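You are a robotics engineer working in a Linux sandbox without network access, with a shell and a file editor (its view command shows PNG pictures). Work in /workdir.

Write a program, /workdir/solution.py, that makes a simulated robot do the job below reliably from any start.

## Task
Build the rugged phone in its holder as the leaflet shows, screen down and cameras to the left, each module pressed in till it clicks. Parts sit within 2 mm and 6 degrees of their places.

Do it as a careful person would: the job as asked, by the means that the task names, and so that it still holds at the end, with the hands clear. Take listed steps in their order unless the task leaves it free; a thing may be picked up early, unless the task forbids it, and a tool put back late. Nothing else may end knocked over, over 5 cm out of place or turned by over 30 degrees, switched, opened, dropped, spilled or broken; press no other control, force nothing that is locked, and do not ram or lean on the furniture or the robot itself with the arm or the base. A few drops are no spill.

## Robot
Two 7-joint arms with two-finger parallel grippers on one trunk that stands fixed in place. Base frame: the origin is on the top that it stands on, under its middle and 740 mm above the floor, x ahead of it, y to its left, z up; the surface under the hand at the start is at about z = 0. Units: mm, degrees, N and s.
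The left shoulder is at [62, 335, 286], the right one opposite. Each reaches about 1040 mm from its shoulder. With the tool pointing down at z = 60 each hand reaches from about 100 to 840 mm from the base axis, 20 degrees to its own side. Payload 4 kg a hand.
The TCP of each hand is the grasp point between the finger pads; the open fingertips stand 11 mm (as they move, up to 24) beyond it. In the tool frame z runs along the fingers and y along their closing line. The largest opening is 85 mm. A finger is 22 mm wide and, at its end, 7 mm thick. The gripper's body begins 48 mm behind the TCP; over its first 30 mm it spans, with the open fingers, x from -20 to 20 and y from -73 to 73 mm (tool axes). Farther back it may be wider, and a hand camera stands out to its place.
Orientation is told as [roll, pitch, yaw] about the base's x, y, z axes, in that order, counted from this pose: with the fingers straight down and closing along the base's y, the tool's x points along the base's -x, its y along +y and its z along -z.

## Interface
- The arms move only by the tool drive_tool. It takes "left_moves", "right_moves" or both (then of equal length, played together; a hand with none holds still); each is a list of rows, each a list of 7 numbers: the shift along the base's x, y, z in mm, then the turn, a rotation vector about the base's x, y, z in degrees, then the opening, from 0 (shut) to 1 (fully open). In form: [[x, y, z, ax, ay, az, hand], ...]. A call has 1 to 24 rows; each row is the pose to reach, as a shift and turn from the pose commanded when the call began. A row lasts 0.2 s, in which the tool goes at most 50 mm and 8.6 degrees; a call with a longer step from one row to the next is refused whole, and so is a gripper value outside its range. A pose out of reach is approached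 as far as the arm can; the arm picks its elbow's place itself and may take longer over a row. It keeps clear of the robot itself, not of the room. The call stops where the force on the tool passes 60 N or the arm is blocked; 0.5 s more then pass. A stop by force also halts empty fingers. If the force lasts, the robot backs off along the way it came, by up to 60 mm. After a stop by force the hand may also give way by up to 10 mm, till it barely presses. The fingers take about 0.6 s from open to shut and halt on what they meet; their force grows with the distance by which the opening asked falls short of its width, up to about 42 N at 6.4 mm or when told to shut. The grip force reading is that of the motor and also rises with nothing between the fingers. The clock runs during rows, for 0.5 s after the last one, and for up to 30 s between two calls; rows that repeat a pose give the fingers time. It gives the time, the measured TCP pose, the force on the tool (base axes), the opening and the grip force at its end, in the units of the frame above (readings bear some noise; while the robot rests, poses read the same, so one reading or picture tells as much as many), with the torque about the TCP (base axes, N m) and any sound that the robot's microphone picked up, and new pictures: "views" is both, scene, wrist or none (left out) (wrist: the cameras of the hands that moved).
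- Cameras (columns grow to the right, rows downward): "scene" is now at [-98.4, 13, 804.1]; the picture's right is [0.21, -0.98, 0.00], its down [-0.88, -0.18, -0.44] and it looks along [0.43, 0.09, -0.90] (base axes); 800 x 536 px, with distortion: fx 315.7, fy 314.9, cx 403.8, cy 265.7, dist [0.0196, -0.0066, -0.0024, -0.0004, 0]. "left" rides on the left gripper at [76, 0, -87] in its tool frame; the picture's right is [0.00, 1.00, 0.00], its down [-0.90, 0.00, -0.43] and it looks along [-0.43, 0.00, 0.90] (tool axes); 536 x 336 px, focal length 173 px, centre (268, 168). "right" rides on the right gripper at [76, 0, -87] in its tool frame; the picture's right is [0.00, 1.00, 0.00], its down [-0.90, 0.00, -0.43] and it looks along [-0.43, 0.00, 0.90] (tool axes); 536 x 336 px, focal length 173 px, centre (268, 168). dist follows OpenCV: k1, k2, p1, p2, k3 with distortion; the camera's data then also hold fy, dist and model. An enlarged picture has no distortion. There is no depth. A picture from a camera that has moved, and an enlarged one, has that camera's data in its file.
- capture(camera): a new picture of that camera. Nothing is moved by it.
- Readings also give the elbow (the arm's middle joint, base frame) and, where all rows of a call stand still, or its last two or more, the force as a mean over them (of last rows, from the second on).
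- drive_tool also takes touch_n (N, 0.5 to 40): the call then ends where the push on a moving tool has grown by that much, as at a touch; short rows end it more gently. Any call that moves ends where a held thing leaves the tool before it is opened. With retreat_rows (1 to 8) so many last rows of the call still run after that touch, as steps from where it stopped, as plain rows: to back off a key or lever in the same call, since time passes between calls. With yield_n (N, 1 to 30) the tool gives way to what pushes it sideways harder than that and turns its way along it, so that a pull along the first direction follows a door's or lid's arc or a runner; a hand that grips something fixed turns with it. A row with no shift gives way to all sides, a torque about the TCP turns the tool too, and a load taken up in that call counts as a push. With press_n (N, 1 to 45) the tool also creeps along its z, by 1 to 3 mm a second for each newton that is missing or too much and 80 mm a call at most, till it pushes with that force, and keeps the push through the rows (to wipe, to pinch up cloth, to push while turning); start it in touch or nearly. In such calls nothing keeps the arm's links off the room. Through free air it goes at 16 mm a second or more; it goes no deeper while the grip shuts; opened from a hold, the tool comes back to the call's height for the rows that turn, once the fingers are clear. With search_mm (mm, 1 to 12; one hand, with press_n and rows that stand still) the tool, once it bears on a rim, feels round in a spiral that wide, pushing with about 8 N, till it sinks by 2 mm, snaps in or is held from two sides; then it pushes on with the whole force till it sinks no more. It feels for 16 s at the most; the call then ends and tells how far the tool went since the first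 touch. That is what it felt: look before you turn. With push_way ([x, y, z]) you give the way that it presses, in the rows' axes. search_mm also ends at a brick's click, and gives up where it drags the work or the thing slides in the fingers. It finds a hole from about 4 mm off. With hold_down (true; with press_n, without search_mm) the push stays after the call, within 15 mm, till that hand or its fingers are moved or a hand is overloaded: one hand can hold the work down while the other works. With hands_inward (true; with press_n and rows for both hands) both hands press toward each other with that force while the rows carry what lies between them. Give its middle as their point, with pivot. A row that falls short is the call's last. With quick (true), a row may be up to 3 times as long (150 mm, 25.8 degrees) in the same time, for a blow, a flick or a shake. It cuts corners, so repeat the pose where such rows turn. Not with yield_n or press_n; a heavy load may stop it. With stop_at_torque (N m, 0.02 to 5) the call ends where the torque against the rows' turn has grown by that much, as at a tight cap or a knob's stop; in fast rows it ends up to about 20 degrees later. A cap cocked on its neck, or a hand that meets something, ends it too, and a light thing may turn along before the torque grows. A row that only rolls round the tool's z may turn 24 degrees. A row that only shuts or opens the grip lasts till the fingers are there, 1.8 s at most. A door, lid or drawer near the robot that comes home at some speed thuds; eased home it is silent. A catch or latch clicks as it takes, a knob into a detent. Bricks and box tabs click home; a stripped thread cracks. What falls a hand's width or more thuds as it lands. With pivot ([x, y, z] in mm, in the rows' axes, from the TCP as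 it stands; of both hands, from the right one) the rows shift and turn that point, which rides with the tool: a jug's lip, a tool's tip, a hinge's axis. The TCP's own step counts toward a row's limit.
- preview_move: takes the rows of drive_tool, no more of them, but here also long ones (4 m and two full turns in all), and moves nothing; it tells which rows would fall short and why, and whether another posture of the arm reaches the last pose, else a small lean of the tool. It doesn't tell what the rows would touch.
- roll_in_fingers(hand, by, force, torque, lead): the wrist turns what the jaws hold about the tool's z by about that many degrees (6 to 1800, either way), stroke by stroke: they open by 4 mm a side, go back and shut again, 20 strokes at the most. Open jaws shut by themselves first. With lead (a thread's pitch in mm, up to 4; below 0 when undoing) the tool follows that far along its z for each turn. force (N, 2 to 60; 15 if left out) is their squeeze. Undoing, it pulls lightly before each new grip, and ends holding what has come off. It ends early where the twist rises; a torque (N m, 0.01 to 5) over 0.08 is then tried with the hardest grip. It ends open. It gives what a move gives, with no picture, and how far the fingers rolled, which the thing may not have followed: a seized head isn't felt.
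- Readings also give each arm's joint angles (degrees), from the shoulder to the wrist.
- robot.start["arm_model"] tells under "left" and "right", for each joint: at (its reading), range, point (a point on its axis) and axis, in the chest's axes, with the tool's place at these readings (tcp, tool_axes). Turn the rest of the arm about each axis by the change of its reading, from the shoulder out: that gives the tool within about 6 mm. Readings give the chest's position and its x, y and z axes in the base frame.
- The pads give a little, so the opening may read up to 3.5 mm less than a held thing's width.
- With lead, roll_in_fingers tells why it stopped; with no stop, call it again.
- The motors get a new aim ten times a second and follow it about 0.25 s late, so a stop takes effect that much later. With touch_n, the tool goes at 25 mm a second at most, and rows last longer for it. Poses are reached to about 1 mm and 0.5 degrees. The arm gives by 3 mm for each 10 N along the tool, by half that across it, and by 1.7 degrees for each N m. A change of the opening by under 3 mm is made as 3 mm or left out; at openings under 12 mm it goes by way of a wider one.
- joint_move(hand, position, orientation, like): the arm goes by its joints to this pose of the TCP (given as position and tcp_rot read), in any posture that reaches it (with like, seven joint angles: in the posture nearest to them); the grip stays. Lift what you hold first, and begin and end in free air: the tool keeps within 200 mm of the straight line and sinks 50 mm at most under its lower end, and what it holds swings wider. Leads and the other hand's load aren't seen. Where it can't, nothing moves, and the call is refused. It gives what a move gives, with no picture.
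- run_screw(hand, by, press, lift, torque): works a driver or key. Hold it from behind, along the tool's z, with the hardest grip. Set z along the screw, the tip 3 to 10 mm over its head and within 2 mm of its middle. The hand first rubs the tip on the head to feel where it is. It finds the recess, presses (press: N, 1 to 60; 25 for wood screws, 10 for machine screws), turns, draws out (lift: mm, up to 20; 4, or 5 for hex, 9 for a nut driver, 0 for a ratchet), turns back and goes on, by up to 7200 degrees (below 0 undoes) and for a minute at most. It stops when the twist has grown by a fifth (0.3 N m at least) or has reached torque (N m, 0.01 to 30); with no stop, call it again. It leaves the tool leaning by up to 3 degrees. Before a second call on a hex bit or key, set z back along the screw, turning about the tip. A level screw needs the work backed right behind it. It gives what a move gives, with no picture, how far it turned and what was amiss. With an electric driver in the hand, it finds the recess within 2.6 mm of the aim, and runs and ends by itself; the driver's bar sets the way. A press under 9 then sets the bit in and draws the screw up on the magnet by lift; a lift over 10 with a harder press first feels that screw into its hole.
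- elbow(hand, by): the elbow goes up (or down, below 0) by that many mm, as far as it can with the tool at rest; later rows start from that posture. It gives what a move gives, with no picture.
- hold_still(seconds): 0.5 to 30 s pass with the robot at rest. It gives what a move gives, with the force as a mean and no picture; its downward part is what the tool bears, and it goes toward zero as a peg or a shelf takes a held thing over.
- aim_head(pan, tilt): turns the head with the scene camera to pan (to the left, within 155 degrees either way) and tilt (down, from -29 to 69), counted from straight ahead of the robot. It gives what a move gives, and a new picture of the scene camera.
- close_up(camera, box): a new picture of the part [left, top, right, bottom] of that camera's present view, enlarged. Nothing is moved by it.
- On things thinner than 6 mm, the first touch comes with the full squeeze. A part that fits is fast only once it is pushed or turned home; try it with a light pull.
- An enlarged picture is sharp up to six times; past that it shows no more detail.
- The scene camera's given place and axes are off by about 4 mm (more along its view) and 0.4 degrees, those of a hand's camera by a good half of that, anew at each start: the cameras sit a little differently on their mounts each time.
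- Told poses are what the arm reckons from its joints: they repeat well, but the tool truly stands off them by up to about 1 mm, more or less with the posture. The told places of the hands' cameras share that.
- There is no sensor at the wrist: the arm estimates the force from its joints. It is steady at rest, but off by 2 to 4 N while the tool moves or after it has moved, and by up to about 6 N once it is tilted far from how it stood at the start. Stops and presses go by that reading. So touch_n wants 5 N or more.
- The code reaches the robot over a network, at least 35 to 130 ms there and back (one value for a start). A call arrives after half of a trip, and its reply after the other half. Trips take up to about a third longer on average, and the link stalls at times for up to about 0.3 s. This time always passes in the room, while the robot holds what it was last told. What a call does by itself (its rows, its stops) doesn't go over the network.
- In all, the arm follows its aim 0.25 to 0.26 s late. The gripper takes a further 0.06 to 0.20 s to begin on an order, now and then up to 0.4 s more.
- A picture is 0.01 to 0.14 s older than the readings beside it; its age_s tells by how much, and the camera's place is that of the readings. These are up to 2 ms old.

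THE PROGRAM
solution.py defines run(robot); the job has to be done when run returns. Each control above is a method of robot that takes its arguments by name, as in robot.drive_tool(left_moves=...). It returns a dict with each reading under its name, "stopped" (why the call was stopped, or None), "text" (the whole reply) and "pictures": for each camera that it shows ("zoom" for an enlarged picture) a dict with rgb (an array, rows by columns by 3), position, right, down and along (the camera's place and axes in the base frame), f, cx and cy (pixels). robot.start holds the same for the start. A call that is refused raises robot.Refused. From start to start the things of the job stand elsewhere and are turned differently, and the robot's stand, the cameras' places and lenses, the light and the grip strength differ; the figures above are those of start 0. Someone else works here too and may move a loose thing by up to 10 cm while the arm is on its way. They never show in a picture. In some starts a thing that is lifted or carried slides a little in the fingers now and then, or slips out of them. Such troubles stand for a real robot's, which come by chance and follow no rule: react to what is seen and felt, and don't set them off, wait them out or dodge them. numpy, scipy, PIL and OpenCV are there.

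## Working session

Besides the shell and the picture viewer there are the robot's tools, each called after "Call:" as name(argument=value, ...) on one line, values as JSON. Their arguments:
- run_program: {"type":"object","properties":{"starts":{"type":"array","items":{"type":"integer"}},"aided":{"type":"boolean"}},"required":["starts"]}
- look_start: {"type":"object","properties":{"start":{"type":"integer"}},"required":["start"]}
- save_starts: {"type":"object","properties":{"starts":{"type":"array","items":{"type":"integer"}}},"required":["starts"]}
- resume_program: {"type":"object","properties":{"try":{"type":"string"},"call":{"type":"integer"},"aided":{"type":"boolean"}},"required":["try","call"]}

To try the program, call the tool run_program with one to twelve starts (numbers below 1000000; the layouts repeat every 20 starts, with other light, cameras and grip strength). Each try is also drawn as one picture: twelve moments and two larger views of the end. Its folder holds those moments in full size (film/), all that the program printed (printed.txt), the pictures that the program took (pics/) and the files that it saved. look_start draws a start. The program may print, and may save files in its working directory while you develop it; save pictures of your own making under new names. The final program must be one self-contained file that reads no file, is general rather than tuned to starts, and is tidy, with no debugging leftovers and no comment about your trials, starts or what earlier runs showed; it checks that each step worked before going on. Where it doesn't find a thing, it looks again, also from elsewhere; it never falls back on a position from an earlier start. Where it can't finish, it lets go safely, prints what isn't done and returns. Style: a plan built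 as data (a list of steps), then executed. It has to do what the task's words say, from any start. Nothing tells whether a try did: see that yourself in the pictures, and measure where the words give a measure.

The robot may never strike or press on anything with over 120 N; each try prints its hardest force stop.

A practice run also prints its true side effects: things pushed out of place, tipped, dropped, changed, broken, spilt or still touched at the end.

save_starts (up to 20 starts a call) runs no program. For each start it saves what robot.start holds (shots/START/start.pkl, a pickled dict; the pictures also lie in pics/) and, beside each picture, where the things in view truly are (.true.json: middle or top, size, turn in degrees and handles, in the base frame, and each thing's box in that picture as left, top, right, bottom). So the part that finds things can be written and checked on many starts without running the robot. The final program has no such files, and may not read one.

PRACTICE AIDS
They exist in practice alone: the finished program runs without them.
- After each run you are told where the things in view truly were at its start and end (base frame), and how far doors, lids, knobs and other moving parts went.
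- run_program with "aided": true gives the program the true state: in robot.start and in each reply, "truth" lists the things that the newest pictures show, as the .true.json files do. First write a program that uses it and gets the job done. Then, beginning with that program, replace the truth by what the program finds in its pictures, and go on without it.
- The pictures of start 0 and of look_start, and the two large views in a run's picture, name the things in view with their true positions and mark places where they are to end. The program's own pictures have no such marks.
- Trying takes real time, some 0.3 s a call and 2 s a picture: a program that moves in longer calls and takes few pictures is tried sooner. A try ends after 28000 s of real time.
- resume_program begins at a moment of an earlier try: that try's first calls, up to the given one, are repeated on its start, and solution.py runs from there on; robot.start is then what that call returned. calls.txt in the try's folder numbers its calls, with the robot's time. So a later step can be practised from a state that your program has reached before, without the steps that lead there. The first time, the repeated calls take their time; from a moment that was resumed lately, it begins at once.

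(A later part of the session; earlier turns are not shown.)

```bash
cd /workdir && cat src/0_head.py src/2_vision.py src/3_parts.py
```

```text
"""Builds the rugged phone in its holder, part by part, in the order of the leaflet.

Every part is found in pictures, gripped near the fingertips, set on its seat, looked at and then
pressed with the shut fingertips till it clicks. Lengths are in mm, angles in degrees. A part's own
frame has u along the phone (cameras at -u), v across it and z up from the part's foot.
"""
from dataclasses import dataclass, replace
from functools import cached_property
from itertools import product

import cv2
import numpy as np
from scipy.optimize import least_squares
from scipy.spatial.transform import Rotation


class Trouble(Exception):
    """Something that did not work out; the step may be tried again."""


# ---------------------------------------------------------------- geometry

SIGNS = (-1, 1)


def turn(vector):
    """The rotation matrix of a rotation vector."""
    return Rotation.from_rotvec(vector, degrees=True).as_matrix()


def turn_vector(matrix):
    return Rotation.from_matrix(matrix).as_rotvec(degrees=True)


def wrap(angle, period=360.0):
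    return (angle + period / 2) % period - period / 2


class Pose:
    """A rigid frame: its origin p, and its axes as the columns of R."""

    def __init__(self, p=(0, 0, 0), R=np.eye(3)):
        self.p, self.R = np.array(p, float), np.array(R, float)

    @staticmethod
    def level(x, y, z, yaw=0.0):
        return Pose((x, y, z), turn((0, 0, yaw)))

    def __matmul__(self, other):
        return Pose(self.apply(other.p), self.R @ other.R)

    def apply(self, points):
        return np.asarray(points, float) @ self.R.T + self.p

    def inverse(self):
        return Pose(-self.p @ self.R, self.R.T)

    def shifted(self, by):
        return Pose(self.p + by, self.R)

    def nudged(self, by):
        """This frame after a shift and a turn (six numbers) in its own axes."""
        return self @ Pose(by[:3], turn(by[3:6]))

    def turned_about(self, point, vector):
        """This frame after a turn about a point, both in the axes that it is given in."""
        return Pose(point, turn(vector)) @ self.shifted(np.negative(point))

    @property
    def yaw(self):
        return np.degrees(np.arctan2(self.R[1, 0], self.R[0, 0]))

    @property
    def tilt(self):
        return np.degrees(np.arccos(np.clip(self.R[2, 2], -1, 1)))


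def mean_pose(poses):
    return Pose(np.mean([pose.p for pose in poses], axis=0),
                Rotation.from_matrix([pose.R for pose in poses]).mean().as_matrix())


# ---------------------------------------------------------------- pictures

class View:
    """An enlarged picture with the pose of its camera (axes: right, down, along)."""

    def __init__(self, picture, camera, tool=None, blinds=()):
        self.rgb = np.asarray(picture["rgb"], np.uint8)
        self.f = picture["f"]
        self.centre = np.array([picture["cx"], picture["cy"]])
        self.size = np.array(self.rgb.shape[1::-1])
        self.camera, self.tool = camera, tool
        self.blinds = list(blinds)

    @cached_property
    def smooth(self):
        return cv2.GaussianBlur(self.rgb.astype(np.float32), (0, 0), 0.9)

    def project(self, points):
        local = (points - self.camera.p) @ self.camera.R
        return self.centre + self.f * local[..., :2] / np.maximum(local[..., 2:], 1.0)

    def contains(self, pixels, margin=0):
        return np.all((pixels > margin) & (pixels < self.size - margin), axis=-1)

    def sample(self, pixels):
        at = (pixels - 0.5).astype(np.float32)
        return cv2.remap(self.smooth, at[..., 0], at[..., 1], cv2.INTER_LINEAR,
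                         borderMode=cv2.BORDER_REPLICATE)

    def pixels_per_mm(self, point):
        return self.f / ((point - self.camera.p) @ self.camera.R[:, 2])

    def shows(self, points, solids=()):
        """Which points lie in the picture with no finger and none of the solids before them."""
        free = self.contains(self.project(points), 4)
        for pose, half in [*self.blinds, *solids]:
            local = pose.inverse()
            start = local.apply(self.camera.p)
            ray = local.apply(points) - start
            ray[np.abs(ray) < 1e-9] = 1e-9
            a, b = (-half - start) / ray, (half - start) / ray
            enter, leave = np.minimum(a, b).max(1), np.maximum(a, b).min(1)
            free &= ~((enter < leave) & (enter < 0.998) & (leave > 0))
        return free

    def trace(self, points, tangents):
        """Where edge points come to lie in the picture, and the directions along and across them."""
        pixels = self.project(points)
        along = self.project(points + 0.1 * tangents) - pixels
        along /= np.maximum(np.linalg.norm(along, axis=1, keepdims=True), 1e-9)
        return pixels, along, along[:, ::-1] * [1, -1]

    def find_edges(self, points, tangents, reach):
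        """The nearest strong edge across each point: its pixel, its normal and whether there is one."""
        pixels, along, across = self.trace(points, tangents)
        steps = np.arange(-np.ceil(reach) - 1.5, np.ceil(reach) + 1.6, 0.5)
        line = pixels[:, None] + across[:, None] * steps[:, None]
        profile = np.mean([self.sample(line + along[:, None] * k) for k in (-2, 0, 2)], axis=0)
        slope = np.linalg.norm(profile[:, 2:] - profile[:, :-2], axis=2)
        before, middle, after, steps = slope[:, :-2], slope[:, 1:-1], slope[:, 2:], steps[2:-2]
        peaks = middle * (middle >= before) * (middle >= after) * np.exp(-(steps / reach) ** 2)
        best = (np.arange(len(points)), peaks.argmax(1))
        a, b, c = before[best], middle[best], after[best]
        offset = steps[best[1]] + 0.25 * np.clip((a - c) / np.minimum(a - 2 * b + c, -1e-6), -1, 1)
        return pixels + across * offset[:, None], across, (peaks[best] > 0) & (b > EDGE_SLOPE)

    def edge_votes(self, points, tangents, shifts):
        """For each shift of the edge points, how many of them lie on edges of the picture."""
        across = self.trace(points, tangents)[2]
        pixels = self.project(points + shifts[:, None])
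        slope = np.linalg.norm(self.sample(pixels + across) - self.sample(pixels - across), axis=2)
        return np.tanh(slope / (6 * EDGE_SLOPE)).sum(1)


EDGE_SLOPE = 3.5


def align(views, edges_at, spread, reaches):
    """Fits a model's edges to pictures.

    edges_at(x) gives points and tangents for each view; x starts at zero and is expected to stay
    within about `spread`. Returns x and the share of the points that lie on an edge.
    """
    x = np.zeros(len(spread))
    for reach in reaches:
        found = [view.find_edges(*edges, reach) for view, edges in zip(views, edges_at(x))]

        def gaps(x):
            return np.concatenate([((view.project(points) - pixels) * normals).sum(1)[good]
                                   for view, (points, _), (pixels, normals, good)
                                   in zip(views, edges_at(x), found)])

        soft = max(0.5, reach / 4)

        def costs(x):
            gap = gaps(x)
            return np.r_[np.sign(gap) * np.sqrt(np.log1p((gap / soft) ** 2)) * EDGE_WEIGHT, x / spread]

        x = least_squares(costs, x, x_scale=spread, max_nfev=15).x
    return x, np.sum(np.abs(gaps(x)) < 1.0) / sum(len(good) for *_, good in found)


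EDGE_WEIGHT = 0.7


def grid(steps, dimensions):
    """All points with these steps along each of the first axes, and zero along the others."""
    axes = np.meshgrid(*[steps] * dimensions, *[[0.0]] * (3 - dimensions))
    return np.column_stack([axis.ravel() for axis in axes])


def line_edge(start, end, count):
    start, end = np.array(start, float), np.array(end, float)
    points = start + (end - start) * ((np.arange(count) + 0.5) / count)[:, None]
    return points, np.tile((end - start) / np.linalg.norm(end - start), (count, 1))


def join(edges):
    return np.vstack([points for points, _ in edges]), np.vstack([tangents for _, tangents in edges])


def carried(pose, edges):
    return pose.apply(edges[0]), edges[1] @ pose.R.T


# ---------------------------------------------------------------- fingers

PAD_HALF_WIDTH, PAD_LENGTH, PAD_THICKNESS, PAD_FACING, PAD_CORNER = 10.95, 37.4, 6.57, 1.58, 4.9


def tip_reach(opening):
    """How far the fingertips stand beyond the TCP."""
    return np.sqrt(57.5 ** 2 - (opening / 2 - 5.5) ** 2) - 33.2


def pad_edges(opening):
    """The edges of the finger pads that the hand camera sees, in the tool frame."""
    x, tip, root = PAD_HALF_WIDTH, tip_reach(opening), tip_reach(opening) - PAD_LENGTH
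    corner_x, corner_z = x - 0.17 * PAD_CORNER, tip - 0.45 * PAD_CORNER
    edges = []
    for side in (-1, 1):
        face, seam, back = (side * (opening / 2 + depth) for depth in (0, PAD_FACING, PAD_THICKNESS))
        edges += [line_edge((x, back, tip - 6), (x, back, tip - 10), 4),
                  line_edge((x, seam, tip - 6), (x, seam, root + 2), 12),
                  line_edge((-x, face, tip - 6), (-x, face, root + 5), 12),
                  line_edge((-5, face, tip), (5, face, tip), 6),
                  line_edge((x, seam + 0.6 * side, root), (x, back - 2 * side, root), 5),
                  line_edge((corner_x, face + 0.7 * side, corner_z), (corner_x, back - 0.7 * side, corner_z), 6)]
    return join(edges)


def finger_soles(closed, opened):
    """Points on the undersides of the pads and of the links behind them, as they go between two openings."""
    x, y = np.array(list(product(np.linspace(-11.4, 11.4, 22), np.linspace(0, 7.2, 8)))).T
    return np.vstack([np.c_[x, side * (opening / 2 + out), np.full(len(x), tip_reach(opening) - back)]
                      for opening in np.linspace(closed, opened, 3) for side in SIGNS
                      for out, back in ((y, 0), (PAD_THICKNESS + 2 * y, 14))])


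def calibrate_mount(views, openings):
    """The hand camera's pose in the tool frame, from pictures of the fingers at several openings."""
    told = views[0].camera
    shifts = grid(np.arange(-6, 6.1, 0.5), 3)
    votes = sum(view.edge_votes(*pad_edges(opening), shifts) for view, opening in zip(views, openings))
    rough = told.shifted(-shifts[votes.argmax()])

    def edges_at(x):
        seen = told @ rough.nudged(x).inverse()
        return [carried(seen, pad_edges(opening + slack)) for opening, slack in zip(openings, x[6:])]

    spread = np.r_[3, 3, 3, 0.4, 0.4, 0.4, np.full(len(views), 0.4)]
    x, support = align(views, edges_at, spread, (5, 3, 2, 2))
    return rough.nudged(x), support


# ---------------------------------------------------------------- what the parts look like

SILVER, GREY, DARK, BLACK = (170, 172, 182), (135, 135, 145), (58, 58, 64), (30, 30, 32)
WHITE, CREAM, GOLD, COPPER = (225, 225, 220), (210, 205, 180), (190, 155, 80), (195, 125, 70)
ORANGE, RED, LENS = (210, 120, 55), (165, 45, 42), (32, 36, 80)
OLIVE, GREEN, BLUE = (85, 108, 62), (55, 90, 72), (45, 65, 115)
BROWN, RUST, MAT = (90, 65, 25), (145, 70, 40), (25, 125, 175)
MAT_HEIGHT, STAND_HEIGHT, BED_HEIGHT = 3.0, 13.0, 20.0


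@dataclass(frozen=True)
class Face:
    """A level rectangle or disc on a part. With a depth it is the top of a solid."""
    u: float
    v: float
    z: float
    length: float
    width: float
    colour: tuple = None
    depth: float = 0.0
    corner: float = 0.5
    sharp: bool = True

    @property
    def is_disc(self):
        return self.width == 0

    @property
    def half(self):
        return np.array([self.length, self.width or self.length]) / 2

    def outline(self):
        if self.is_disc:
            angle = np.linspace(0, 2 * np.pi, 48, endpoint=False)
            unit = np.c_[np.cos(angle), np.sin(angle)]
        else:
            unit = np.array([(-1, -1), (1, -1), (1, 1), (-1, 1)])
        return unit * self.half + (self.u, self.v)

    def edges(self):
        middle = np.array([self.u, self.v, self.z])
        if self.is_disc:
            angle = np.linspace(0, 2 * np.pi, int(8 + 2 * self.length), endpoint=False)
            cos, sin = np.cos(angle), np.sin(angle)
            return middle + self.length / 2 * np.c_[cos, sin, 0 * cos], np.c_[-sin, cos, 0 * cos]
        edges = []
        for along, across in (np.eye(3)[:2], np.eye(3)[1::-1]):
            run, offset = self.half @ along[:2] - self.corner, self.half @ across[:2] * across
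            if run > 0.1:
                edges += [line_edge(middle + side * offset - run * along, middle + side * offset + run * along,
                                    int(2.5 * np.sqrt(run)) + 1) for side in (-1, 1)]
        return join(edges)

    def solid(self):
        half = np.r_[self.half * (0.85 if self.is_disc else 1.0), self.depth / 2]
        return Pose((self.u, self.v, self.z - self.depth / 2)), half


def disc(u, v, z, diameter, colour=None, **more):
    return Face(u, v, z, diameter, 0, colour, **more)


def stripes(count, pitch, z, length, width, colour):
    return [Face(0, (k - (count - 1) / 2) * pitch, z, length, width, colour) for k in range(count)]


def lens(v, z, ring, glass, pupil):
    return [disc(0, v, z, ring, SILVER), disc(0, v, z, glass, BLACK), disc(0, v, z, pupil, LENS)]


def camera_faces(size, height, colour):
    top = height + 1.25
    return [Face(0, 0, height - 0.1, size - 0.13, size - 0.13, colour, height),
            disc(0, 0, top, 0.82 * size, BLACK, sharp=False), *lens(0, top, 0.685 * size, 0.49 * size, 0.211 * size)]


def rim(u, v, z, length, width, colour=None):
    """The low wall round a seat. The seat's own face comes after it and hollows it out."""
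    return Face(u, v, z + 1.4, length + 3.2, width and width + 3.2, colour, sharp=False)


def pad(u, v, length, width, colour=GOLD, rim_colour=BLACK):
    """A seat on a circuit board: a flat pad inside a rim."""
    return [rim(u, v, 2, length, width, rim_colour), Face(u, v, 2.05, length + 0.12, width + 0.12, colour)]


def pocket(u, v, length, width):
    """A seat on the frame's floor."""
    return [rim(u, v, 4, length, width, BLACK), Face(u, v, 4.25, length + 0.3, width and width + 0.35, GREY)]


FACES = {
    "holder": [Face(0, 0, 6, 194, 100, SILVER, corner=8, sharp=False), Face(0, 0, 20, 135.7, 47.7, DARK, 14, 2),
               *[Face(80 * end, 0, 25, 7, 27, ORANGE, sharp=False) for end in SIGNS],
               *[Face(52 * end, 36 * side, 25, 12, 7, ORANGE, sharp=False) for end in SIGNS for side in SIGNS]],
    "frame": [Face(0, 0, 3.8, 151.8, 63.8, GREY, 3.8, 11), *pocket(-67.5, 17.5, 8, 11), *pocket(-67.5, 0, 8, 14),
              *pocket(-67.5, -18, 9, 0), *pocket(-35.5, 0, 48, 52), *pocket(18, 0, 52, 48),
              *pocket(58.5, 13, 21, 22), *pocket(58.5, -13, 21, 22),
              Face(-35.5, 0, 4.05, 30, 34, ORANGE), Face(18, 0, 4.05, 44, 40, DARK),
              Face(-73, 0, 6.4, 2, 8, sharp=False), Face(73, 0, 6.4, 2, 20, sharp=False),
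              *[Face(u, 29 * side, 6.4, 16, 2, sharp=False) for u in (-47, 49) for side in SIGNS]],
    "antenna": [Face(0, 0, 4.85, 7.9, 10.9, CREAM, 4.85, 1), *stripes(3, 3, 5.15, 6, 1.3, GOLD)],
    "earpiece": [Face(0, 0, 4.9, 7.95, 13.95, DARK, 4.9, 1), Face(0, 0, 5.05, 6, 11, SILVER),
                 *stripes(5, 1.8, 5.15, 4, 1, BLACK)],
    "motor": [disc(0, 0, 4.1, 9, SILVER, depth=4.1), disc(0, 0, 4.25, 6.9, DARK)],
    "board": [Face(0, 0, 1.85, 47.7, 51.8, GREEN, 1.85, 1), *pad(-15.5, 16, 9, 9), *pad(-15.5, 0, 11, 11),
              *pad(-15.5, -17, 13, 13), *pad(4, 17, 14.4, 12.2, BLACK, SILVER), *pad(4, -17, 14, 12, GOLD, SILVER),
              *pad(19, 12, 6, 10), *pad(19, -14, 6, 10), Face(4, 1, 6, 13.9, 13, SILVER, 4, 1)],
    "speaker": [Face(0, 0, 5.3, 20.6, 21.7, DARK, 5.3, 3), Face(0, 0, 6.1, 15, 17, SILVER, corner=2),
                *stripes(7, 1.857, 6.15, 10, 1, BLACK)],
    "charge": [Face(0, 0, 1.85, 20.7, 21.8, BLUE, 1.85, 1), *pad(-5.5, -1, 6, 10),
               Face(5.5, 0, 5, 9, 11, SILVER, 3, sharp=False)],
    "card": [Face(0, 0, 3.85, 13.9, 11.9, WHITE, 3.85, 1), Face(0, 0, 4.1, 9, 7, GOLD),
             *stripes(3, 2.33, 4.15, 9, 1.3, BROWN)],
    "shield": [Face(0, 0, 3.85, 13.9, 11.9, COPPER, 3.85, 1),
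               *[disc(4 * end, 3 * side, 4.1, 1.15, BLACK) for end in SIGNS for side in SIGNS]],
    "small": camera_faces(9, 5, DARK),
    "medium": camera_faces(11, 5.5, GOLD),
    "large": camera_faces(13, 6, SILVER),
    "cell": [Face(0, 0, 5.7, 51.6, 47.7, DARK, 5.7, 2), Face(-22, -13.95, 6.05, 7.5, 10.6, GOLD),
             rim(6, -10, 6, 26, 22), Face(6, -10, 6.3, 26.4, 22.5), Face(-9, 18.7, 6, 28, 4.4, GREY, sharp=False),
             Face(0, 11.5, 6, 44, 4, (100, 100, 102), sharp=False)],
    "ribbon": [Face(0, 0, 5.65, 63.5, 9.1, ORANGE), Face(0, 0, 7.7, 13.9, 9.1, ORANGE, 2),
               *[Face(34.75 * end, 0, 7, 6, 10, DARK, 7, sharp=False) for end in SIGNS],
               *[Face(34.7 * end, 0, 7.15, 5, 9, SILVER) for end in SIGNS]],
    "link": [Face(3, 0, 5.4, 12.1, 8.1, RED, 1), Face(-6, 0, 7, 6, 10, RED, 7, sharp=False),
             Face(-6, 0, 7.15, 5, 9, SILVER)],
    "coil": [Face(0, 0, 2.4, 25.9, 21.95, DARK, 2.4, 1), disc(0, 0, 3, 18.35, ORANGE), disc(0, 0, 3, 7.85, DARK)],
    "cover": [Face(0, 0, 11.6, 151.4, 63.4, OLIVE, 11.6, 11), rim(-51, 0, 12, 18, 50), Face(-51, 0, 12.2, 18.4, 50.6),
              disc(-51, 16, 12.1, 7.55, DARK), disc(-51, 0, 12.1, 9.25, DARK), disc(-51, -17, 12.1, 10.9, DARK),
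              rim(-24, 0, 12, 12, 0), disc(-24, 0, 12.1, 12.7), rim(28, 0, 12, 50, 18), Face(28, 0, 12.2, 50.4, 18.5)],
    "grip": [Face(0, 0, 3.85, 49.8, 17.9, ORANGE, 3.85, 4), *stripes(4, 2.5, 4.1, 36, 1.33, RUST)],
    "reader": [disc(0, 0, 4, 12, GOLD, depth=4), disc(0, 0, 4.1, 10, BLACK)],
    "window": [Face(0, 0, 3.8, 17.9, 49.8, DARK, 3.8, 4),
               *[face for v in (-16.45, 0, 16.45) for face in lens(v, 4.2, 10.8, 7.75, 3.3)]],
}

# The turn after which a part looks the same again; a round one has none of its own.
SYMMETRY = {"holder": 180, "antenna": 180, "earpiece": 180, "speaker": 180, "card": 180, "shield": 180,
            "ribbon": 180, "coil": 180, "grip": 180, "window": 180, "small": 90, "medium": 90, "large": 90,
            "motor": 1, "reader": 1}


def moved(faces, by):
    return [replace(face, u=face.u + by[0], v=face.v + by[1], z=face.z + by[2]) for face in faces]
```

```bash
cd /workdir && cat src/4_find.py src/5_arm.py src/6_plan.py
```

```text
# ---------------------------------------------------------------- finding a part

class Model:
    """The faces of a part as edges to fit, solids that hide, and a drawing to search for."""

    def __init__(self, faces, symmetry=360):
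        self.faces, self.symmetry = faces, symmetry
        self.edges = join([face.edges() for face in faces if face.sharp])
        self.solids = [(pose, half - 0.15) for pose, half in (face.solid() for face in faces if face.depth)]
        outline = np.vstack([face.outline() for face in faces])
        self.half = np.abs(outline).max(0)
        self.top = max(face.z for face in faces)
        self.level = float(np.median(self.edges[0][:, 2]))
        self.radius = float(np.linalg.norm(outline, axis=1).max())
        self.size = 2 * np.sqrt(self.half.prod())

    def corners(self, pose, margin=0.0):
        box = [(u, v, z) for u in SIGNS for v in SIGNS for z in (0, 1)] * np.r_[self.half + margin, self.top]
        return pose.apply(box)

    def footprint(self, share=1.0):
        """Points all over the plane of its foot, or over the middle of it."""
        return grid(np.linspace(-share, share, 41), 2) * np.r_[self.half, 0]

    def gap(self, pose, other):
        """How far apart its corners lie in two poses, sideways."""
        return float(np.linalg.norm((self.corners(pose) - self.corners(other))[:, :2], axis=1).mean())

    def solids_at(self, pose):
        return [(pose @ middle, half) for middle, half in self.solids]

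    def drawing(self, yaw, step):
        """The part seen from above on a mat, and where it covers the mat."""
        fine, reach = 4, int(self.radius / step) + 5
        size = (2 * reach + 1) * fine
        image = np.full((size, size, 4), (*MAT, 0), np.uint8)
        for face in self.faces:
            if face.colour:
                corners = face.outline() @ turn((0, 0, yaw))[:2, :2].T * fine / step + (size - 1) / 2
                cv2.fillConvexPoly(image, np.round(corners * 16).astype(np.int32), (*face.colour, 255), shift=4)
        image = cv2.resize(image, (size // fine,) * 2, interpolation=cv2.INTER_AREA).astype(np.float32)
        return np.ascontiguousarray(image[..., :3]), image[..., 3] / 255


def top_view(views, centre, reach, step):
    """The pictures laid on a level plane round the centre, with x along the columns and y along the rows."""
    x, y = (np.arange(-int(r / step), int(r / step) + 1) * step for r in np.broadcast_to(reach, 2))
    points = np.stack(np.broadcast_arrays(x[None], y[:, None], 0.0), axis=-1) + centre
    image, border = np.zeros(points.shape, np.float32), np.ones(points.shape[:2])
    for view in views:
        if view.contains(view.project(points[::4, ::4])).any():
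            pixels = view.project(points)
            inside = np.minimum(pixels, view.size - pixels).min(2)
            source = cv2.GaussianBlur(view.rgb, (0, 0), 0.4 * step * view.pixels_per_mm(centre))
            at = (pixels - 0.5).astype(np.float32)
            image[inside > border] = cv2.remap(source, at[..., 0], at[..., 1], cv2.INTER_LINEAR)[inside > border]
            border = np.maximum(border, inside)
    return image, points


def edge_field(image):
    """The direction of the edges at each pixel, whichever of their sides is the brighter."""
    smooth = cv2.GaussianBlur(image, (0, 0), 0.7)
    dx, dy = (cv2.Sobel(smooth, cv2.CV_32F, *order) / 8 for order in ((1, 0), (0, 1)))
    energy = (dx * dx + dy * dy).sum(2, keepdims=True)
    return np.dstack([(dx * dx - dy * dy).sum(2), (2 * dx * dy).sum(2)]) / (energy + 150)


def likeness(model, image, yaws, step):
    """For each pixel, how like the part its colours and edges are (1 at best), and at which yaw."""
    def correlate(a, b):
        return cv2.filter2D(a, -1, b, borderType=cv2.BORDER_CONSTANT)

    field = edge_field(image)
    sums, squares, energy = image.sum(2), (image ** 2).sum(2), (field ** 2).sum(2)
    scores = []
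    for yaw in yaws:
        drawing, cover = model.drawing(yaw, step)
        inner = cv2.erode(cover, np.ones((3, 3))) + 0.2 * cover
        outer = cv2.dilate(cover, np.ones((5, 5)))
        count = 3 * inner.sum()
        colours = cv2.GaussianBlur(drawing, (0, 0), 0.6)
        colours -= (colours.sum(2) * inner).sum() / count
        variance = correlate(squares, inner) - correlate(sums, inner) ** 2 / count
        colour = sum(correlate(image[..., k], colours[..., k] * inner) for k in range(3))
        colour /= np.sqrt((np.maximum(variance, 0) + 30 * count) * ((colours ** 2).sum(2) * inner).sum())
        lines = edge_field(drawing)
        shape = sum(correlate(field[..., k], lines[..., k] * outer) for k in range(2))
        shape /= np.sqrt((correlate(energy, outer) + 0.02 * outer.sum()) * ((lines ** 2).sum(2) * outer).sum())
        scores.append((colour + shape) / 2)
    return np.max(scores, axis=0), np.asarray(yaws)[np.argmax(scores, axis=0)]


def search(model, views, centre, reach, yaws, step, count=1):
    """The likeliest poses of a part whose foot is within reach of the centre, each with its score."""
    margin = model.radius + 4 * step
    image, points = top_view(views, np.add(centre, (0, 0, model.level)), np.add(reach, margin), step)
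    score, yaw = likeness(model, image, yaws, step)
    score[np.any(np.abs(points - centre)[..., :2] > np.add(reach, step), axis=2)] = -1
    found = []
    for _ in range(count):
        best = np.unravel_index(score.argmax(), score.shape)
        found.append((float(score[best]), Pose.level(*points[best][:2], centre[2], yaw[best])))
        score[np.linalg.norm(points - points[best], axis=2) < model.half.min()] = -1
    return found


def candidates(model, views, centre, reach, count=5):
    """Searches a wide area at any yaw, first roughly and then finely."""
    rough, fine = max(1.0, model.size / 22), max(0.45, model.size / 50)
    turn_step = float(np.clip(np.degrees(2.5 * rough / model.radius), 6, 22.5))
    found = []
    for _, pose in search(model, views, centre, reach, np.arange(0, model.symmetry, turn_step), rough, count):
        yaws = np.add.outer(np.arange(0, model.symmetry, 90), np.linspace(-0.7, 0.7, 5) * turn_step)
        found += search(model, views, pose.p, 2 * rough, yaws.ravel() + pose.yaw, fine)
    return found


def blue_mats(views, centre, reach):
    """The pose and the face of each large blue patch."""
    step = 3.0
    image, points = top_view(views, np.r_[centre, MAT_HEIGHT], reach, step)
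    blue = (image[..., 2] > 1.5 * image[..., 0] + 15).astype(np.uint8)
    _, labels, boxes, _ = cv2.connectedComponentsWithStats(cv2.morphologyEx(blue, cv2.MORPH_OPEN, np.ones((3, 3))))
    rectangles = [cv2.minAreaRect(points[labels == label][:, :2].astype(np.float32))
                  for label, box in enumerate(boxes) if label and box[-1] * step ** 2 > 9000]
    return [(Pose.level(*middle, 0, yaw), Face(0, 0, MAT_HEIGHT, *np.add(size, step))) for middle, size, yaw in rectangles]


def visible_edges(model, pose, view):
    points, tangents = model.edges
    seen = view.shows(pose.apply(points), model.solids_at(pose))
    if seen.sum() < 8:
        raise Trouble("it is out of sight")
    return points[seen], tangents[seen]


def best_shift(model, pose, view, shifts):
    """The pose after that one of the shifts which lays most of the model's edges on the picture's."""
    votes = view.edge_votes(*carried(pose, visible_edges(model, pose, view)), shifts)
    return pose.shifted(shifts[votes.argmax()])


def fit(model, pose, views, spread):
    """The pose at which the model's edges lie best on the pictures, and the share of them that do."""
    edges = [visible_edges(model, pose, view) for view in views]
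    x, support = align(views, lambda x: [carried(pose.nudged(x), part) for part in edges],
                       np.array(spread, float), (5, 3, 2))
    return pose.nudged(x), support


def fit_level(model, pose, view, reach, spread=(1, 1, 0.4, 1.5, 1.5, 2.5)):
    """Fits a thing of known height that lies within reach of the pose."""
    return fit(model, best_shift(model, pose, view, grid(np.arange(-reach, reach + 0.1, 0.3), 2)), [view], spread)


def fit_height(model, pose, views, reach, spread=(1, 1, 1, 1.5, 1.5, 1.5)):
    """Fits a thing whose pose agrees with the first view, and whose height is within reach of it."""
    ray = pose.apply((0, 0, model.level)) - views[0].camera.p
    shifts = np.outer(np.arange(-reach, reach + 0.1, 0.3), ray / ray[2])
    return fit(model, best_shift(model, pose, views[1], shifts), views, spread)


def slid_to_height(pose, point, view, height):
    """The pose, moved along the line of sight to one of its points till that point is at a known height."""
    seen = pose.apply(point)
    ray = seen - view.camera.p
    return pose.shifted(ray * (height - seen[2]) / ray[2])


def levelled(pose, point, view, foot):
    """The level pose with its foot at a known height that shows a point where the given pose shows it."""
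    seen = slid_to_height(pose, point, view, foot + point[2]).apply(point)
    return Pose.level(*seen, pose.yaw) @ Pose(np.negative(point))


def fit_anyhow(model, pose, views, reach):
    """Fits a thing that may lie at a slant, trying several slants to begin with."""
    middle, results = pose.apply((0, 0, model.level)), []
    slants = np.array([4, 11, 22]) * min(1, 30 / model.radius)
    for slant, bearing in [(0, 0), *product(slants, range(0, 360, 60))]:
        start = pose.turned_about(middle, slant * turn((0, 0, bearing))[:, 0])
        start, _ = fit_level(model, start, views[0], 2.1, (1.5, 1.5, 2, 3, 3, 3))
        found, support = fit_height(model, start, views, reach, (1, 1, 1, 3, 3, 2))
        results.append((support - 0.002 * found.tilt, found, support))
        if support > 0.95:
            break
    return max(results, key=lambda result: result[0])[1:]


def fit_in_hand(model, held, view, tips):
    """Fits a held thing that may have slid along the pads and turned between them.

    Its distance from the fingertips is hard to see, and is taken to be as it was.
    """
    results = []
    shifts = np.array(list(product(np.arange(-12, 12.1, 0.3), np.arange(-0.9, 1, 0.3), [0]))) @ view.tool.R.T
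    for pitch in np.array([0, -5, 5, -11, 11, -18, 18]) * min(1, 40 / model.radius):
        start = best_shift(model, view.tool @ held.turned_about(tips, (0, pitch, 0)), view, shifts)
        pose, support = fit(model, start, [view], (1, 1, 0.4, 1.5, 1.5, 2))
        ray = pose.apply((0, 0, model.level)) - view.camera.p
        error = pose.inverse().apply(view.tool.apply(tips))[2] - held.inverse().apply(tips)[2]
        found = view.tool.inverse() @ pose.shifted(ray * error / (ray @ pose.R[:, 2]))
        results.append((support - 0.004 * abs(pitch), found, support))
        if support > 0.97:
            break
    return max(results, key=lambda result: result[0])[1:]


class Relief:
    """A map of the heights round a point. Things are poses with faces; later faces replace earlier ones."""
    STEP, REACH = 0.25, 130.0

    def __init__(self, things, centre):
        self.corner = centre[:2] - self.REACH
        self.map = np.zeros((int(2 * self.REACH / self.STEP),) * 2, np.float32)
        for pose, faces in things:
            for face in faces:
                corners = pose.apply(np.insert(face.outline(), 2, face.z, axis=1))
                cv2.fillConvexPoly(self.map, self.cells(corners), float(corners[:, 2].max()))

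    def cells(self, points):
        return np.round((points[:, :2] - self.corner) / self.STEP).astype(np.int32)

    def under(self, points):
        columns, rows = np.clip(self.cells(points), 0, len(self.map) - 1).T
        return self.map[rows, columns]

    def clearance(self, points):
        return float(np.min(points[:, 2] - self.under(points)))


MODELS = {name: Model(faces, SYMMETRY.get(name, 360)) for name, faces in FACES.items()}


def stand_faces(name):
    """What a part lies on at the start, in the frame of the part."""
    if name == "frame":
        return [Face(0, 0, MAT_HEIGHT - STAND_HEIGHT, 122, 52), *[Face(45 * end, 0, 0, 7, 52) for end in SIGNS]]
    return [] if name == "cover" else [Face(0, 0, 0, *np.maximum(2 * MODELS[name].half - 5, 4))]


# ---------------------------------------------------------------- the arms

FULL_OPENING = 85.0
FINGERS_DOWN = np.diag([-1.0, 1.0, -1.0])
UPPER_ARM, FOREARM, WRIST_BEHIND_TCP = 420.8, 314.3, 309.5
WRIST_RANGE = (247.0, 722.0)
TWIST_SLACK = 25.0
TRAVEL_HEIGHT = 125.0


def tool_pose(position, yaw, lean=(0, 0)):
    """The tool pointing down, turned by yaw and then leant about its own x and y."""
    return Pose(position, turn((0, 0, yaw)) @ FINGERS_DOWN @ turn((*lean, 0)))


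def yaw_and_lean(pose):
    """The reverse of tool_pose."""
    down = np.array([0, 0, -1.0]) @ pose.R
    axis = np.cross(down, (0, 0, 1))
    lean = axis * np.degrees(np.arctan2(np.linalg.norm(axis), down[2])) / max(np.linalg.norm(axis), 1e-9)
    return Pose(R=pose.R @ turn(-lean) @ FINGERS_DOWN).yaw, lean[:2]


def up(pose, height):
    return pose.shifted((0, 0, height))


def at_height(pose, z):
    return Pose((*pose.p[:2], z), pose.R)


def camera_pose(picture):
    axes = np.column_stack([picture["right"], picture["down"], picture["along"]])
    return Pose(picture["position"], Rotation.from_matrix(axes).as_matrix())


class Arm:
    """One arm with its gripper and its hand camera."""

    def __init__(self, robot, side):
        self.robot, self.side = robot, side
        self.reading = robot.start
        self.aim, self.opening_aim = self.pose, FULL_OPENING
        self.parked = False
        model = robot.start["arm_model"][side]
        self.shoulder = np.array([*model["point"][0][:2], model["point"][1][2]]) + robot.start["chest position"]
        self.swing_sign, self.roll_sign = np.sign(model["axis"][0][2]), np.sign(model["axis"][6][2])
        self.wide_picture = robot.start["pictures"][side]
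        self.mount = self.pose.inverse() @ camera_pose(self.wide_picture)
        self.told_mounts = {}
        self.clicked = False

    @property
    def pose(self):
        angles = self.reading[self.side + "_tcp_rot"]
        return Pose(self.reading[self.side + "_position"],
                    Rotation.from_euler("xyz", angles, degrees=True).as_matrix() @ FINGERS_DOWN)

    @property
    def opening(self):
        return self.reading[self.side + "_opening"]

    @property
    def push(self):
        return self.reading[self.side + "_wrist_force"][2]

    def holds(self, width):
        return self.reading[self.side + "_finger_force"] > 8 and -2.5 < self.opening - width < 2

    # ---- reach

    def wrist(self, pose):
        return pose.apply((0, 0, -WRIST_BEHIND_TCP)) - self.shoulder

    def within_reach(self, pose):
        """The pose, leant about the fingertips by no more than it takes to be reached."""
        x, y, _ = self.wrist(pose)
        axis = np.array([-y, x, 0]) / np.hypot(x, y) * np.sign(np.mean(WRIST_RANGE) - np.hypot(x, y))
        tips = Pose(pose.apply((0, 0, tip_reach(10))))
        for angle in np.arange(0, 30, 0.5):
            leant = tips @ Pose(R=turn(axis * angle)) @ tips.inverse() @ pose
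            if WRIST_RANGE[0] <= np.linalg.norm(self.wrist(leant)) <= WRIST_RANGE[1]:
                break
        return leant

    def polar(self, pose):
        """A pose as the wrist's radius and bearing from the shoulder, height, twist and lean.

        The last joint runs from end to end as the twist goes from 0 to 360.
        """
        x, y, _ = self.wrist(pose)
        bearing = np.degrees(np.arctan2(y, x))
        yaw, lean = yaw_and_lean(pose)
        return np.r_[np.hypot(x, y), bearing, pose.p[2], (yaw - bearing) % 360, lean]

    def from_polar(self, radius, bearing, height, twist, *lean):
        R = tool_pose((0, 0, 0), twist + bearing, lean).R
        position = self.shoulder + turn((0, 0, bearing))[:, 0] * radius + WRIST_BEHIND_TCP * R[:, 2]
        return Pose((*position[:2], height), R)

    def upright_posture(self, pose):
        """The joint angles that reach a pose with the elbow straight above the line to the wrist."""
        radius, bearing, _, twist = self.polar(pose)[:4]
        wrist = self.wrist(pose)
        bend = np.arccos(np.clip((wrist @ wrist - UPPER_ARM ** 2 - FOREARM ** 2) / (2 * UPPER_ARM * FOREARM), -1, 1))
        lift = np.arctan2(radius, wrist[2]) - np.arctan2(FOREARM * np.sin(bend), UPPER_ARM + FOREARM * np.cos(bend))
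        lift, bend = np.degrees([lift, bend])
        return [self.swing_sign * bearing, lift, 0, bend, 0, 180 - lift - bend, self.roll_sign * (twist - 180)]

    def path_to(self, target, stride):
        """Poses along an arc round the shoulder, which stays in reach where both of its ends are."""
        start, end = self.polar(self.aim), self.polar(target)
        by_joint = 180 + self.roll_sign * self.reading[self.side + "_joint angles"][6]
        start[3] = by_joint + wrap(start[3] - by_joint)
        short_way = start[3] + wrap(end[3] - start[3])
        if -TWIST_SLACK < short_way < 360 + TWIST_SLACK or abs(short_way - start[3]) < 10:
            end[3] = short_way
        change = end - start
        length = max(np.linalg.norm(target.p - self.aim.p), np.radians(abs(change[1])) * max(start[0], end[0]))
        angle = abs(change[1] + change[3]) + np.linalg.norm(change[4:])
        count = int(max(length / stride, angle / 7.5)) + 1
        return [self.from_polar(*(start + change * k / count)) for k in range(1, count + 1)]

    # ---- motion

    def drive(self, poses, opening=None, **options):
        """Plays poses as rows; the aim is what the robot was last told."""
        self.opening_aim = self.opening_aim if opening is None else float(np.clip(opening, 0, FULL_OPENING))
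        rows = [[*map(float, pose.p - self.aim.p), *map(float, turn_vector(pose.R @ self.aim.R.T)),
                 self.opening_aim / FULL_OPENING] for pose in poses]
        self.reading = self.robot.drive_tool(**{self.side + "_moves": rows}, **options)
        self.aim = poses[-1]
        heard = str(self.reading.get("heard") or "")
        if "snap" in heard or "pop" in heard:
            self.clicked = heard.rfind("snap") > heard.rfind("pop")
        if self.reading["stopped"] or "out of reach" in self.reading["text"]:
            self.aim = self.pose
            raise Trouble(f"the {self.side} arm did not finish a move: {self.reading['stopped'] or 'out of reach'}")

    def go(self, target, opening=None, stride=30.0, **options):
        self.parked = False
        poses = self.path_to(target, stride) + [target]
        for first in range(0, len(poses), 20):
            self.drive(poses[first:first + 20], opening, **options)

    def settle(self, target):
        """Eases onto a pose with small bobs that free the joints, and makes up for what it misses by."""
        aim = self.aim
        for _ in range(4):
            self.drive([up(aim, height) for height in (2, 0, 1.2, 0, 0.6, 0, 0)])
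            miss = target.p - self.pose.p
            if np.linalg.norm(miss[:2]) < 0.35 and abs(miss[2]) < 0.45:
                break
            aim = aim.shifted(np.clip(0.7 * miss, -0.6, 0.6))

    def feel_down(self, target):
        """The height at which the tool comes to rest on its way to a pose, with at most a light push."""
        self.drive([target] * 4)
        return self.pose.p[2]

    def set_opening(self, opening):
        self.drive([self.aim] * 3, opening)

    def travel(self, target):
        """Takes the empty hand to a pose high over the table, into the upright posture."""
        if self.aim.p[2] < TRAVEL_HEIGHT - 5:
            self.go(self.within_reach(at_height(self.aim, TRAVEL_HEIGHT)))
        angles = Rotation.from_matrix(target.R @ FINGERS_DOWN).as_euler("xyz", degrees=True)
        self.parked = False
        try:
            self.reading = self.robot.joint_move(hand=self.side, position=target.p.tolist(), orientation=angles.tolist(),
                                                 like=[float(angle) for angle in self.upright_posture(target)])
        except self.robot.Refused:
            self.go(target)
            return
        self.aim = target
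        if self.reading["stopped"]:
            self.aim = self.pose
            raise Trouble(f"the {self.side} arm did not finish a move: {self.reading['stopped']}")

    def park(self):
        """Up and out of the other arm's way, with the camera looking down on the table."""
        if not self.parked:
            self.travel(self.from_polar(290, -5 * np.sign(self.shoulder[1]), 510, 180, 0, 0))
            self.parked = True

    # ---- the hand camera

    def finger_blinds(self):
        """Boxes round the fingers and the palm, in the tool frame."""
        gap, tip = self.opening / 2, tip_reach(self.opening)
        boxes = [((0, 0, -75), (21, 75, 28))]
        for side in SIGNS:
            boxes += [((0, side * (gap + 3.5), tip - 20), (11.3, 3.8, 20.3)),
                      ((0, side * (gap + 12), tip - 42), (14, 10, 30)),
                      ((0, side * (0.85 * gap + 22), -35), (20, 0.15 * gap + 20, 22))]
        return [(Pose(middle), np.array(half)) for middle, half in boxes]

    def look(self, points, load=()):
        """An enlarged picture that holds these points. The load is boxes in the tool frame that hide."""
        wide = View(self.wide_picture, self.pose @ self.mount)
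        pixels = np.clip(wide.project(np.asarray(points, float)), 0, wide.size)
        low, high = pixels.min(0), pixels.max(0)
        size = wide.size * np.clip(np.max((high - low) / wide.size), 1 / 6, 1)
        corner = np.clip((low + high - size) / 2, 0, wide.size - size)
        picture = self.robot.close_up(camera=self.side, box=np.r_[corner, corner + size].tolist())["pictures"]["zoom"]
        self.told_mounts[self.reading["time_s"]] = self.pose.inverse() @ camera_pose(picture)
        tool = camera_pose(picture) @ mean_pose(self.told_mounts.values()).inverse()
        return View(picture, tool @ self.mount, tool,
                    [(tool @ pose, half) for pose, half in [*self.finger_blinds(), *load]])

    def scan(self, centre, reach, tile):
        """Pictures that between them cover a rectangle of the table, none much larger than the tile."""
        counts = np.ceil(2 * np.asarray(reach) / tile).astype(int)
        half = reach / counts
        corners = np.array([(i, j) for i in SIGNS for j in SIGNS]) * (half + 10)
        return [self.look(np.c_[centre - reach + half * (2 * np.array(cell) + 1) + corners, np.full(4, 15.0)])
                for cell in np.ndindex(*counts)]

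    def calibrate(self):
        """Finds out how the camera sits on the hand, by looking at the fingers."""
        views, openings = [], []
        for opening in (13, 43, FULL_OPENING):
            self.set_opening(opening)
            view = self.look(self.pose.apply(pad_edges(self.opening)[0] * (1.6, 1.15, 1.15)))
            view.camera = self.mount
            views.append(view)
            openings.append(self.opening)
        mount, support = calibrate_mount(views, openings)
        if support < 0.6:
            raise Trouble(f"the {self.side} camera does not show its fingers")
        self.mount = mount


# ---------------------------------------------------------------- the plan

@dataclass(frozen=True)
class Hold:
    """A way to grip a part."""
    closing: str            # the axis of the part along which the fingers close
    width: float            # its width there
    top: float              # its height there
    at: tuple = (0, 0)      # where the middle of the fingers is
    bite: float = 3.9       # how far down its sides the fingertips go

    def tool(self, point, opening, flip):
        """The tool with its fingertips at a point, in the frame of the part."""
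        return tool_pose(np.add(point, (0, 0, tip_reach(opening))), flip + (90 if self.closing == "u" else 0))

    def grasp(self, flip):
        return self.tool((*self.at, self.top - self.bite), self.width, flip)


@dataclass(frozen=True)
class Step:
    """One part to be fitted."""
    part: str
    title: str
    seat: tuple             # where its foot belongs, in the frame of the phone
    holds: tuple            # the ways to grip it, the usual one first
    press: tuple            # the point on its top to be pressed
    clicks: bool = True

    @property
    def model(self):
        return MODELS[self.part]


def either_way(length, width, top, at=(0, 0)):
    return Hold("u", length, top, at), Hold("v", width, top)


PLAN = [
    Step("frame", "screen frame", (0, 0, 0), (Hold("v", 64, 4, bite=7),), (10, 0, 4), clicks=False),
    Step("antenna", "antenna block", (-67.5, 17.5, 4), either_way(8, 11, 5), (0, 0, 5)),
    Step("earpiece", "earpiece", (-67.5, 0, 4), either_way(8, 14, 5), (0, 0, 5)),
    Step("motor", "coin motor", (-67.5, -18, 4), either_way(9, 9, 4.1), (0, -1, 4.2)),
    Step("board", "main board", (-35.5, 0, 4), (Hold("v", 52, 2.1, (9, 0)), Hold("u", 47.5, 3.4, (0, -14))), (4, 1, 6)),
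    Step("speaker", "loudspeaker", (58.5, -13, 4), either_way(21, 22, 5.2), (0, 0, 6)),
    Step("charge", "charge board", (58.5, 13, 4), either_way(21, 22, 2.1), (3, 0, 5.5)),
    Step("card", "card module", (-31.5, -17, 6), either_way(14, 12, 4.1, (0, -2)), (0, -1, 4)),
    Step("shield", "copper shield", (-31.5, 17, 6), either_way(14, 12, 4.1, (0, 3.5)), (0, 1, 4)),
    Step("small", "small camera", (-51, 16, 6), either_way(9, 9, 5.1), (0, 0, 6.2)),
    Step("medium", "medium camera", (-51, 0, 6), either_way(11, 11, 5.6), (0, 0, 6.7)),
    Step("large", "large camera", (-51, -17, 6), either_way(13, 13, 6.1), (0, 0, 7.2)),
    Step("cell", "cell", (18, 0, 4), either_way(52, 48, 5.7)[::-1], (0, 0, 6.2)),
    Step("ribbon", "bridge ribbon", (18.25, 12, 6), (Hold("v", 9, 7.7),), (0, 0, 7.7)),
    Step("link", "power link", (-10.5, -14, 6), (Hold("v", 10, 7, (-6, 0)),), (-5, 0, 7.1)),
    Step("coil", "charging coil", (24, -10, 10), either_way(26, 22, 2.5, (0, -2)), (0, 0, 3)),
    Step("cover", "back cover", (0, 0, 4), (Hold("v", 64, 12, bite=6),), (0, 0, 12)),
    Step("grip", "finger grip", (28, 0, 16), either_way(50, 18, 4.1)[::-1], (0, 0, 4)),
    Step("reader", "fingerprint reader", (-24, 0, 16), either_way(12, 12, 4.1)[::-1], (0, 0, 4)),
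    Step("window", "camera window", (-51, 0, 16), either_way(18, 50, 4.1), (0, 0, 4.2)),
]
```

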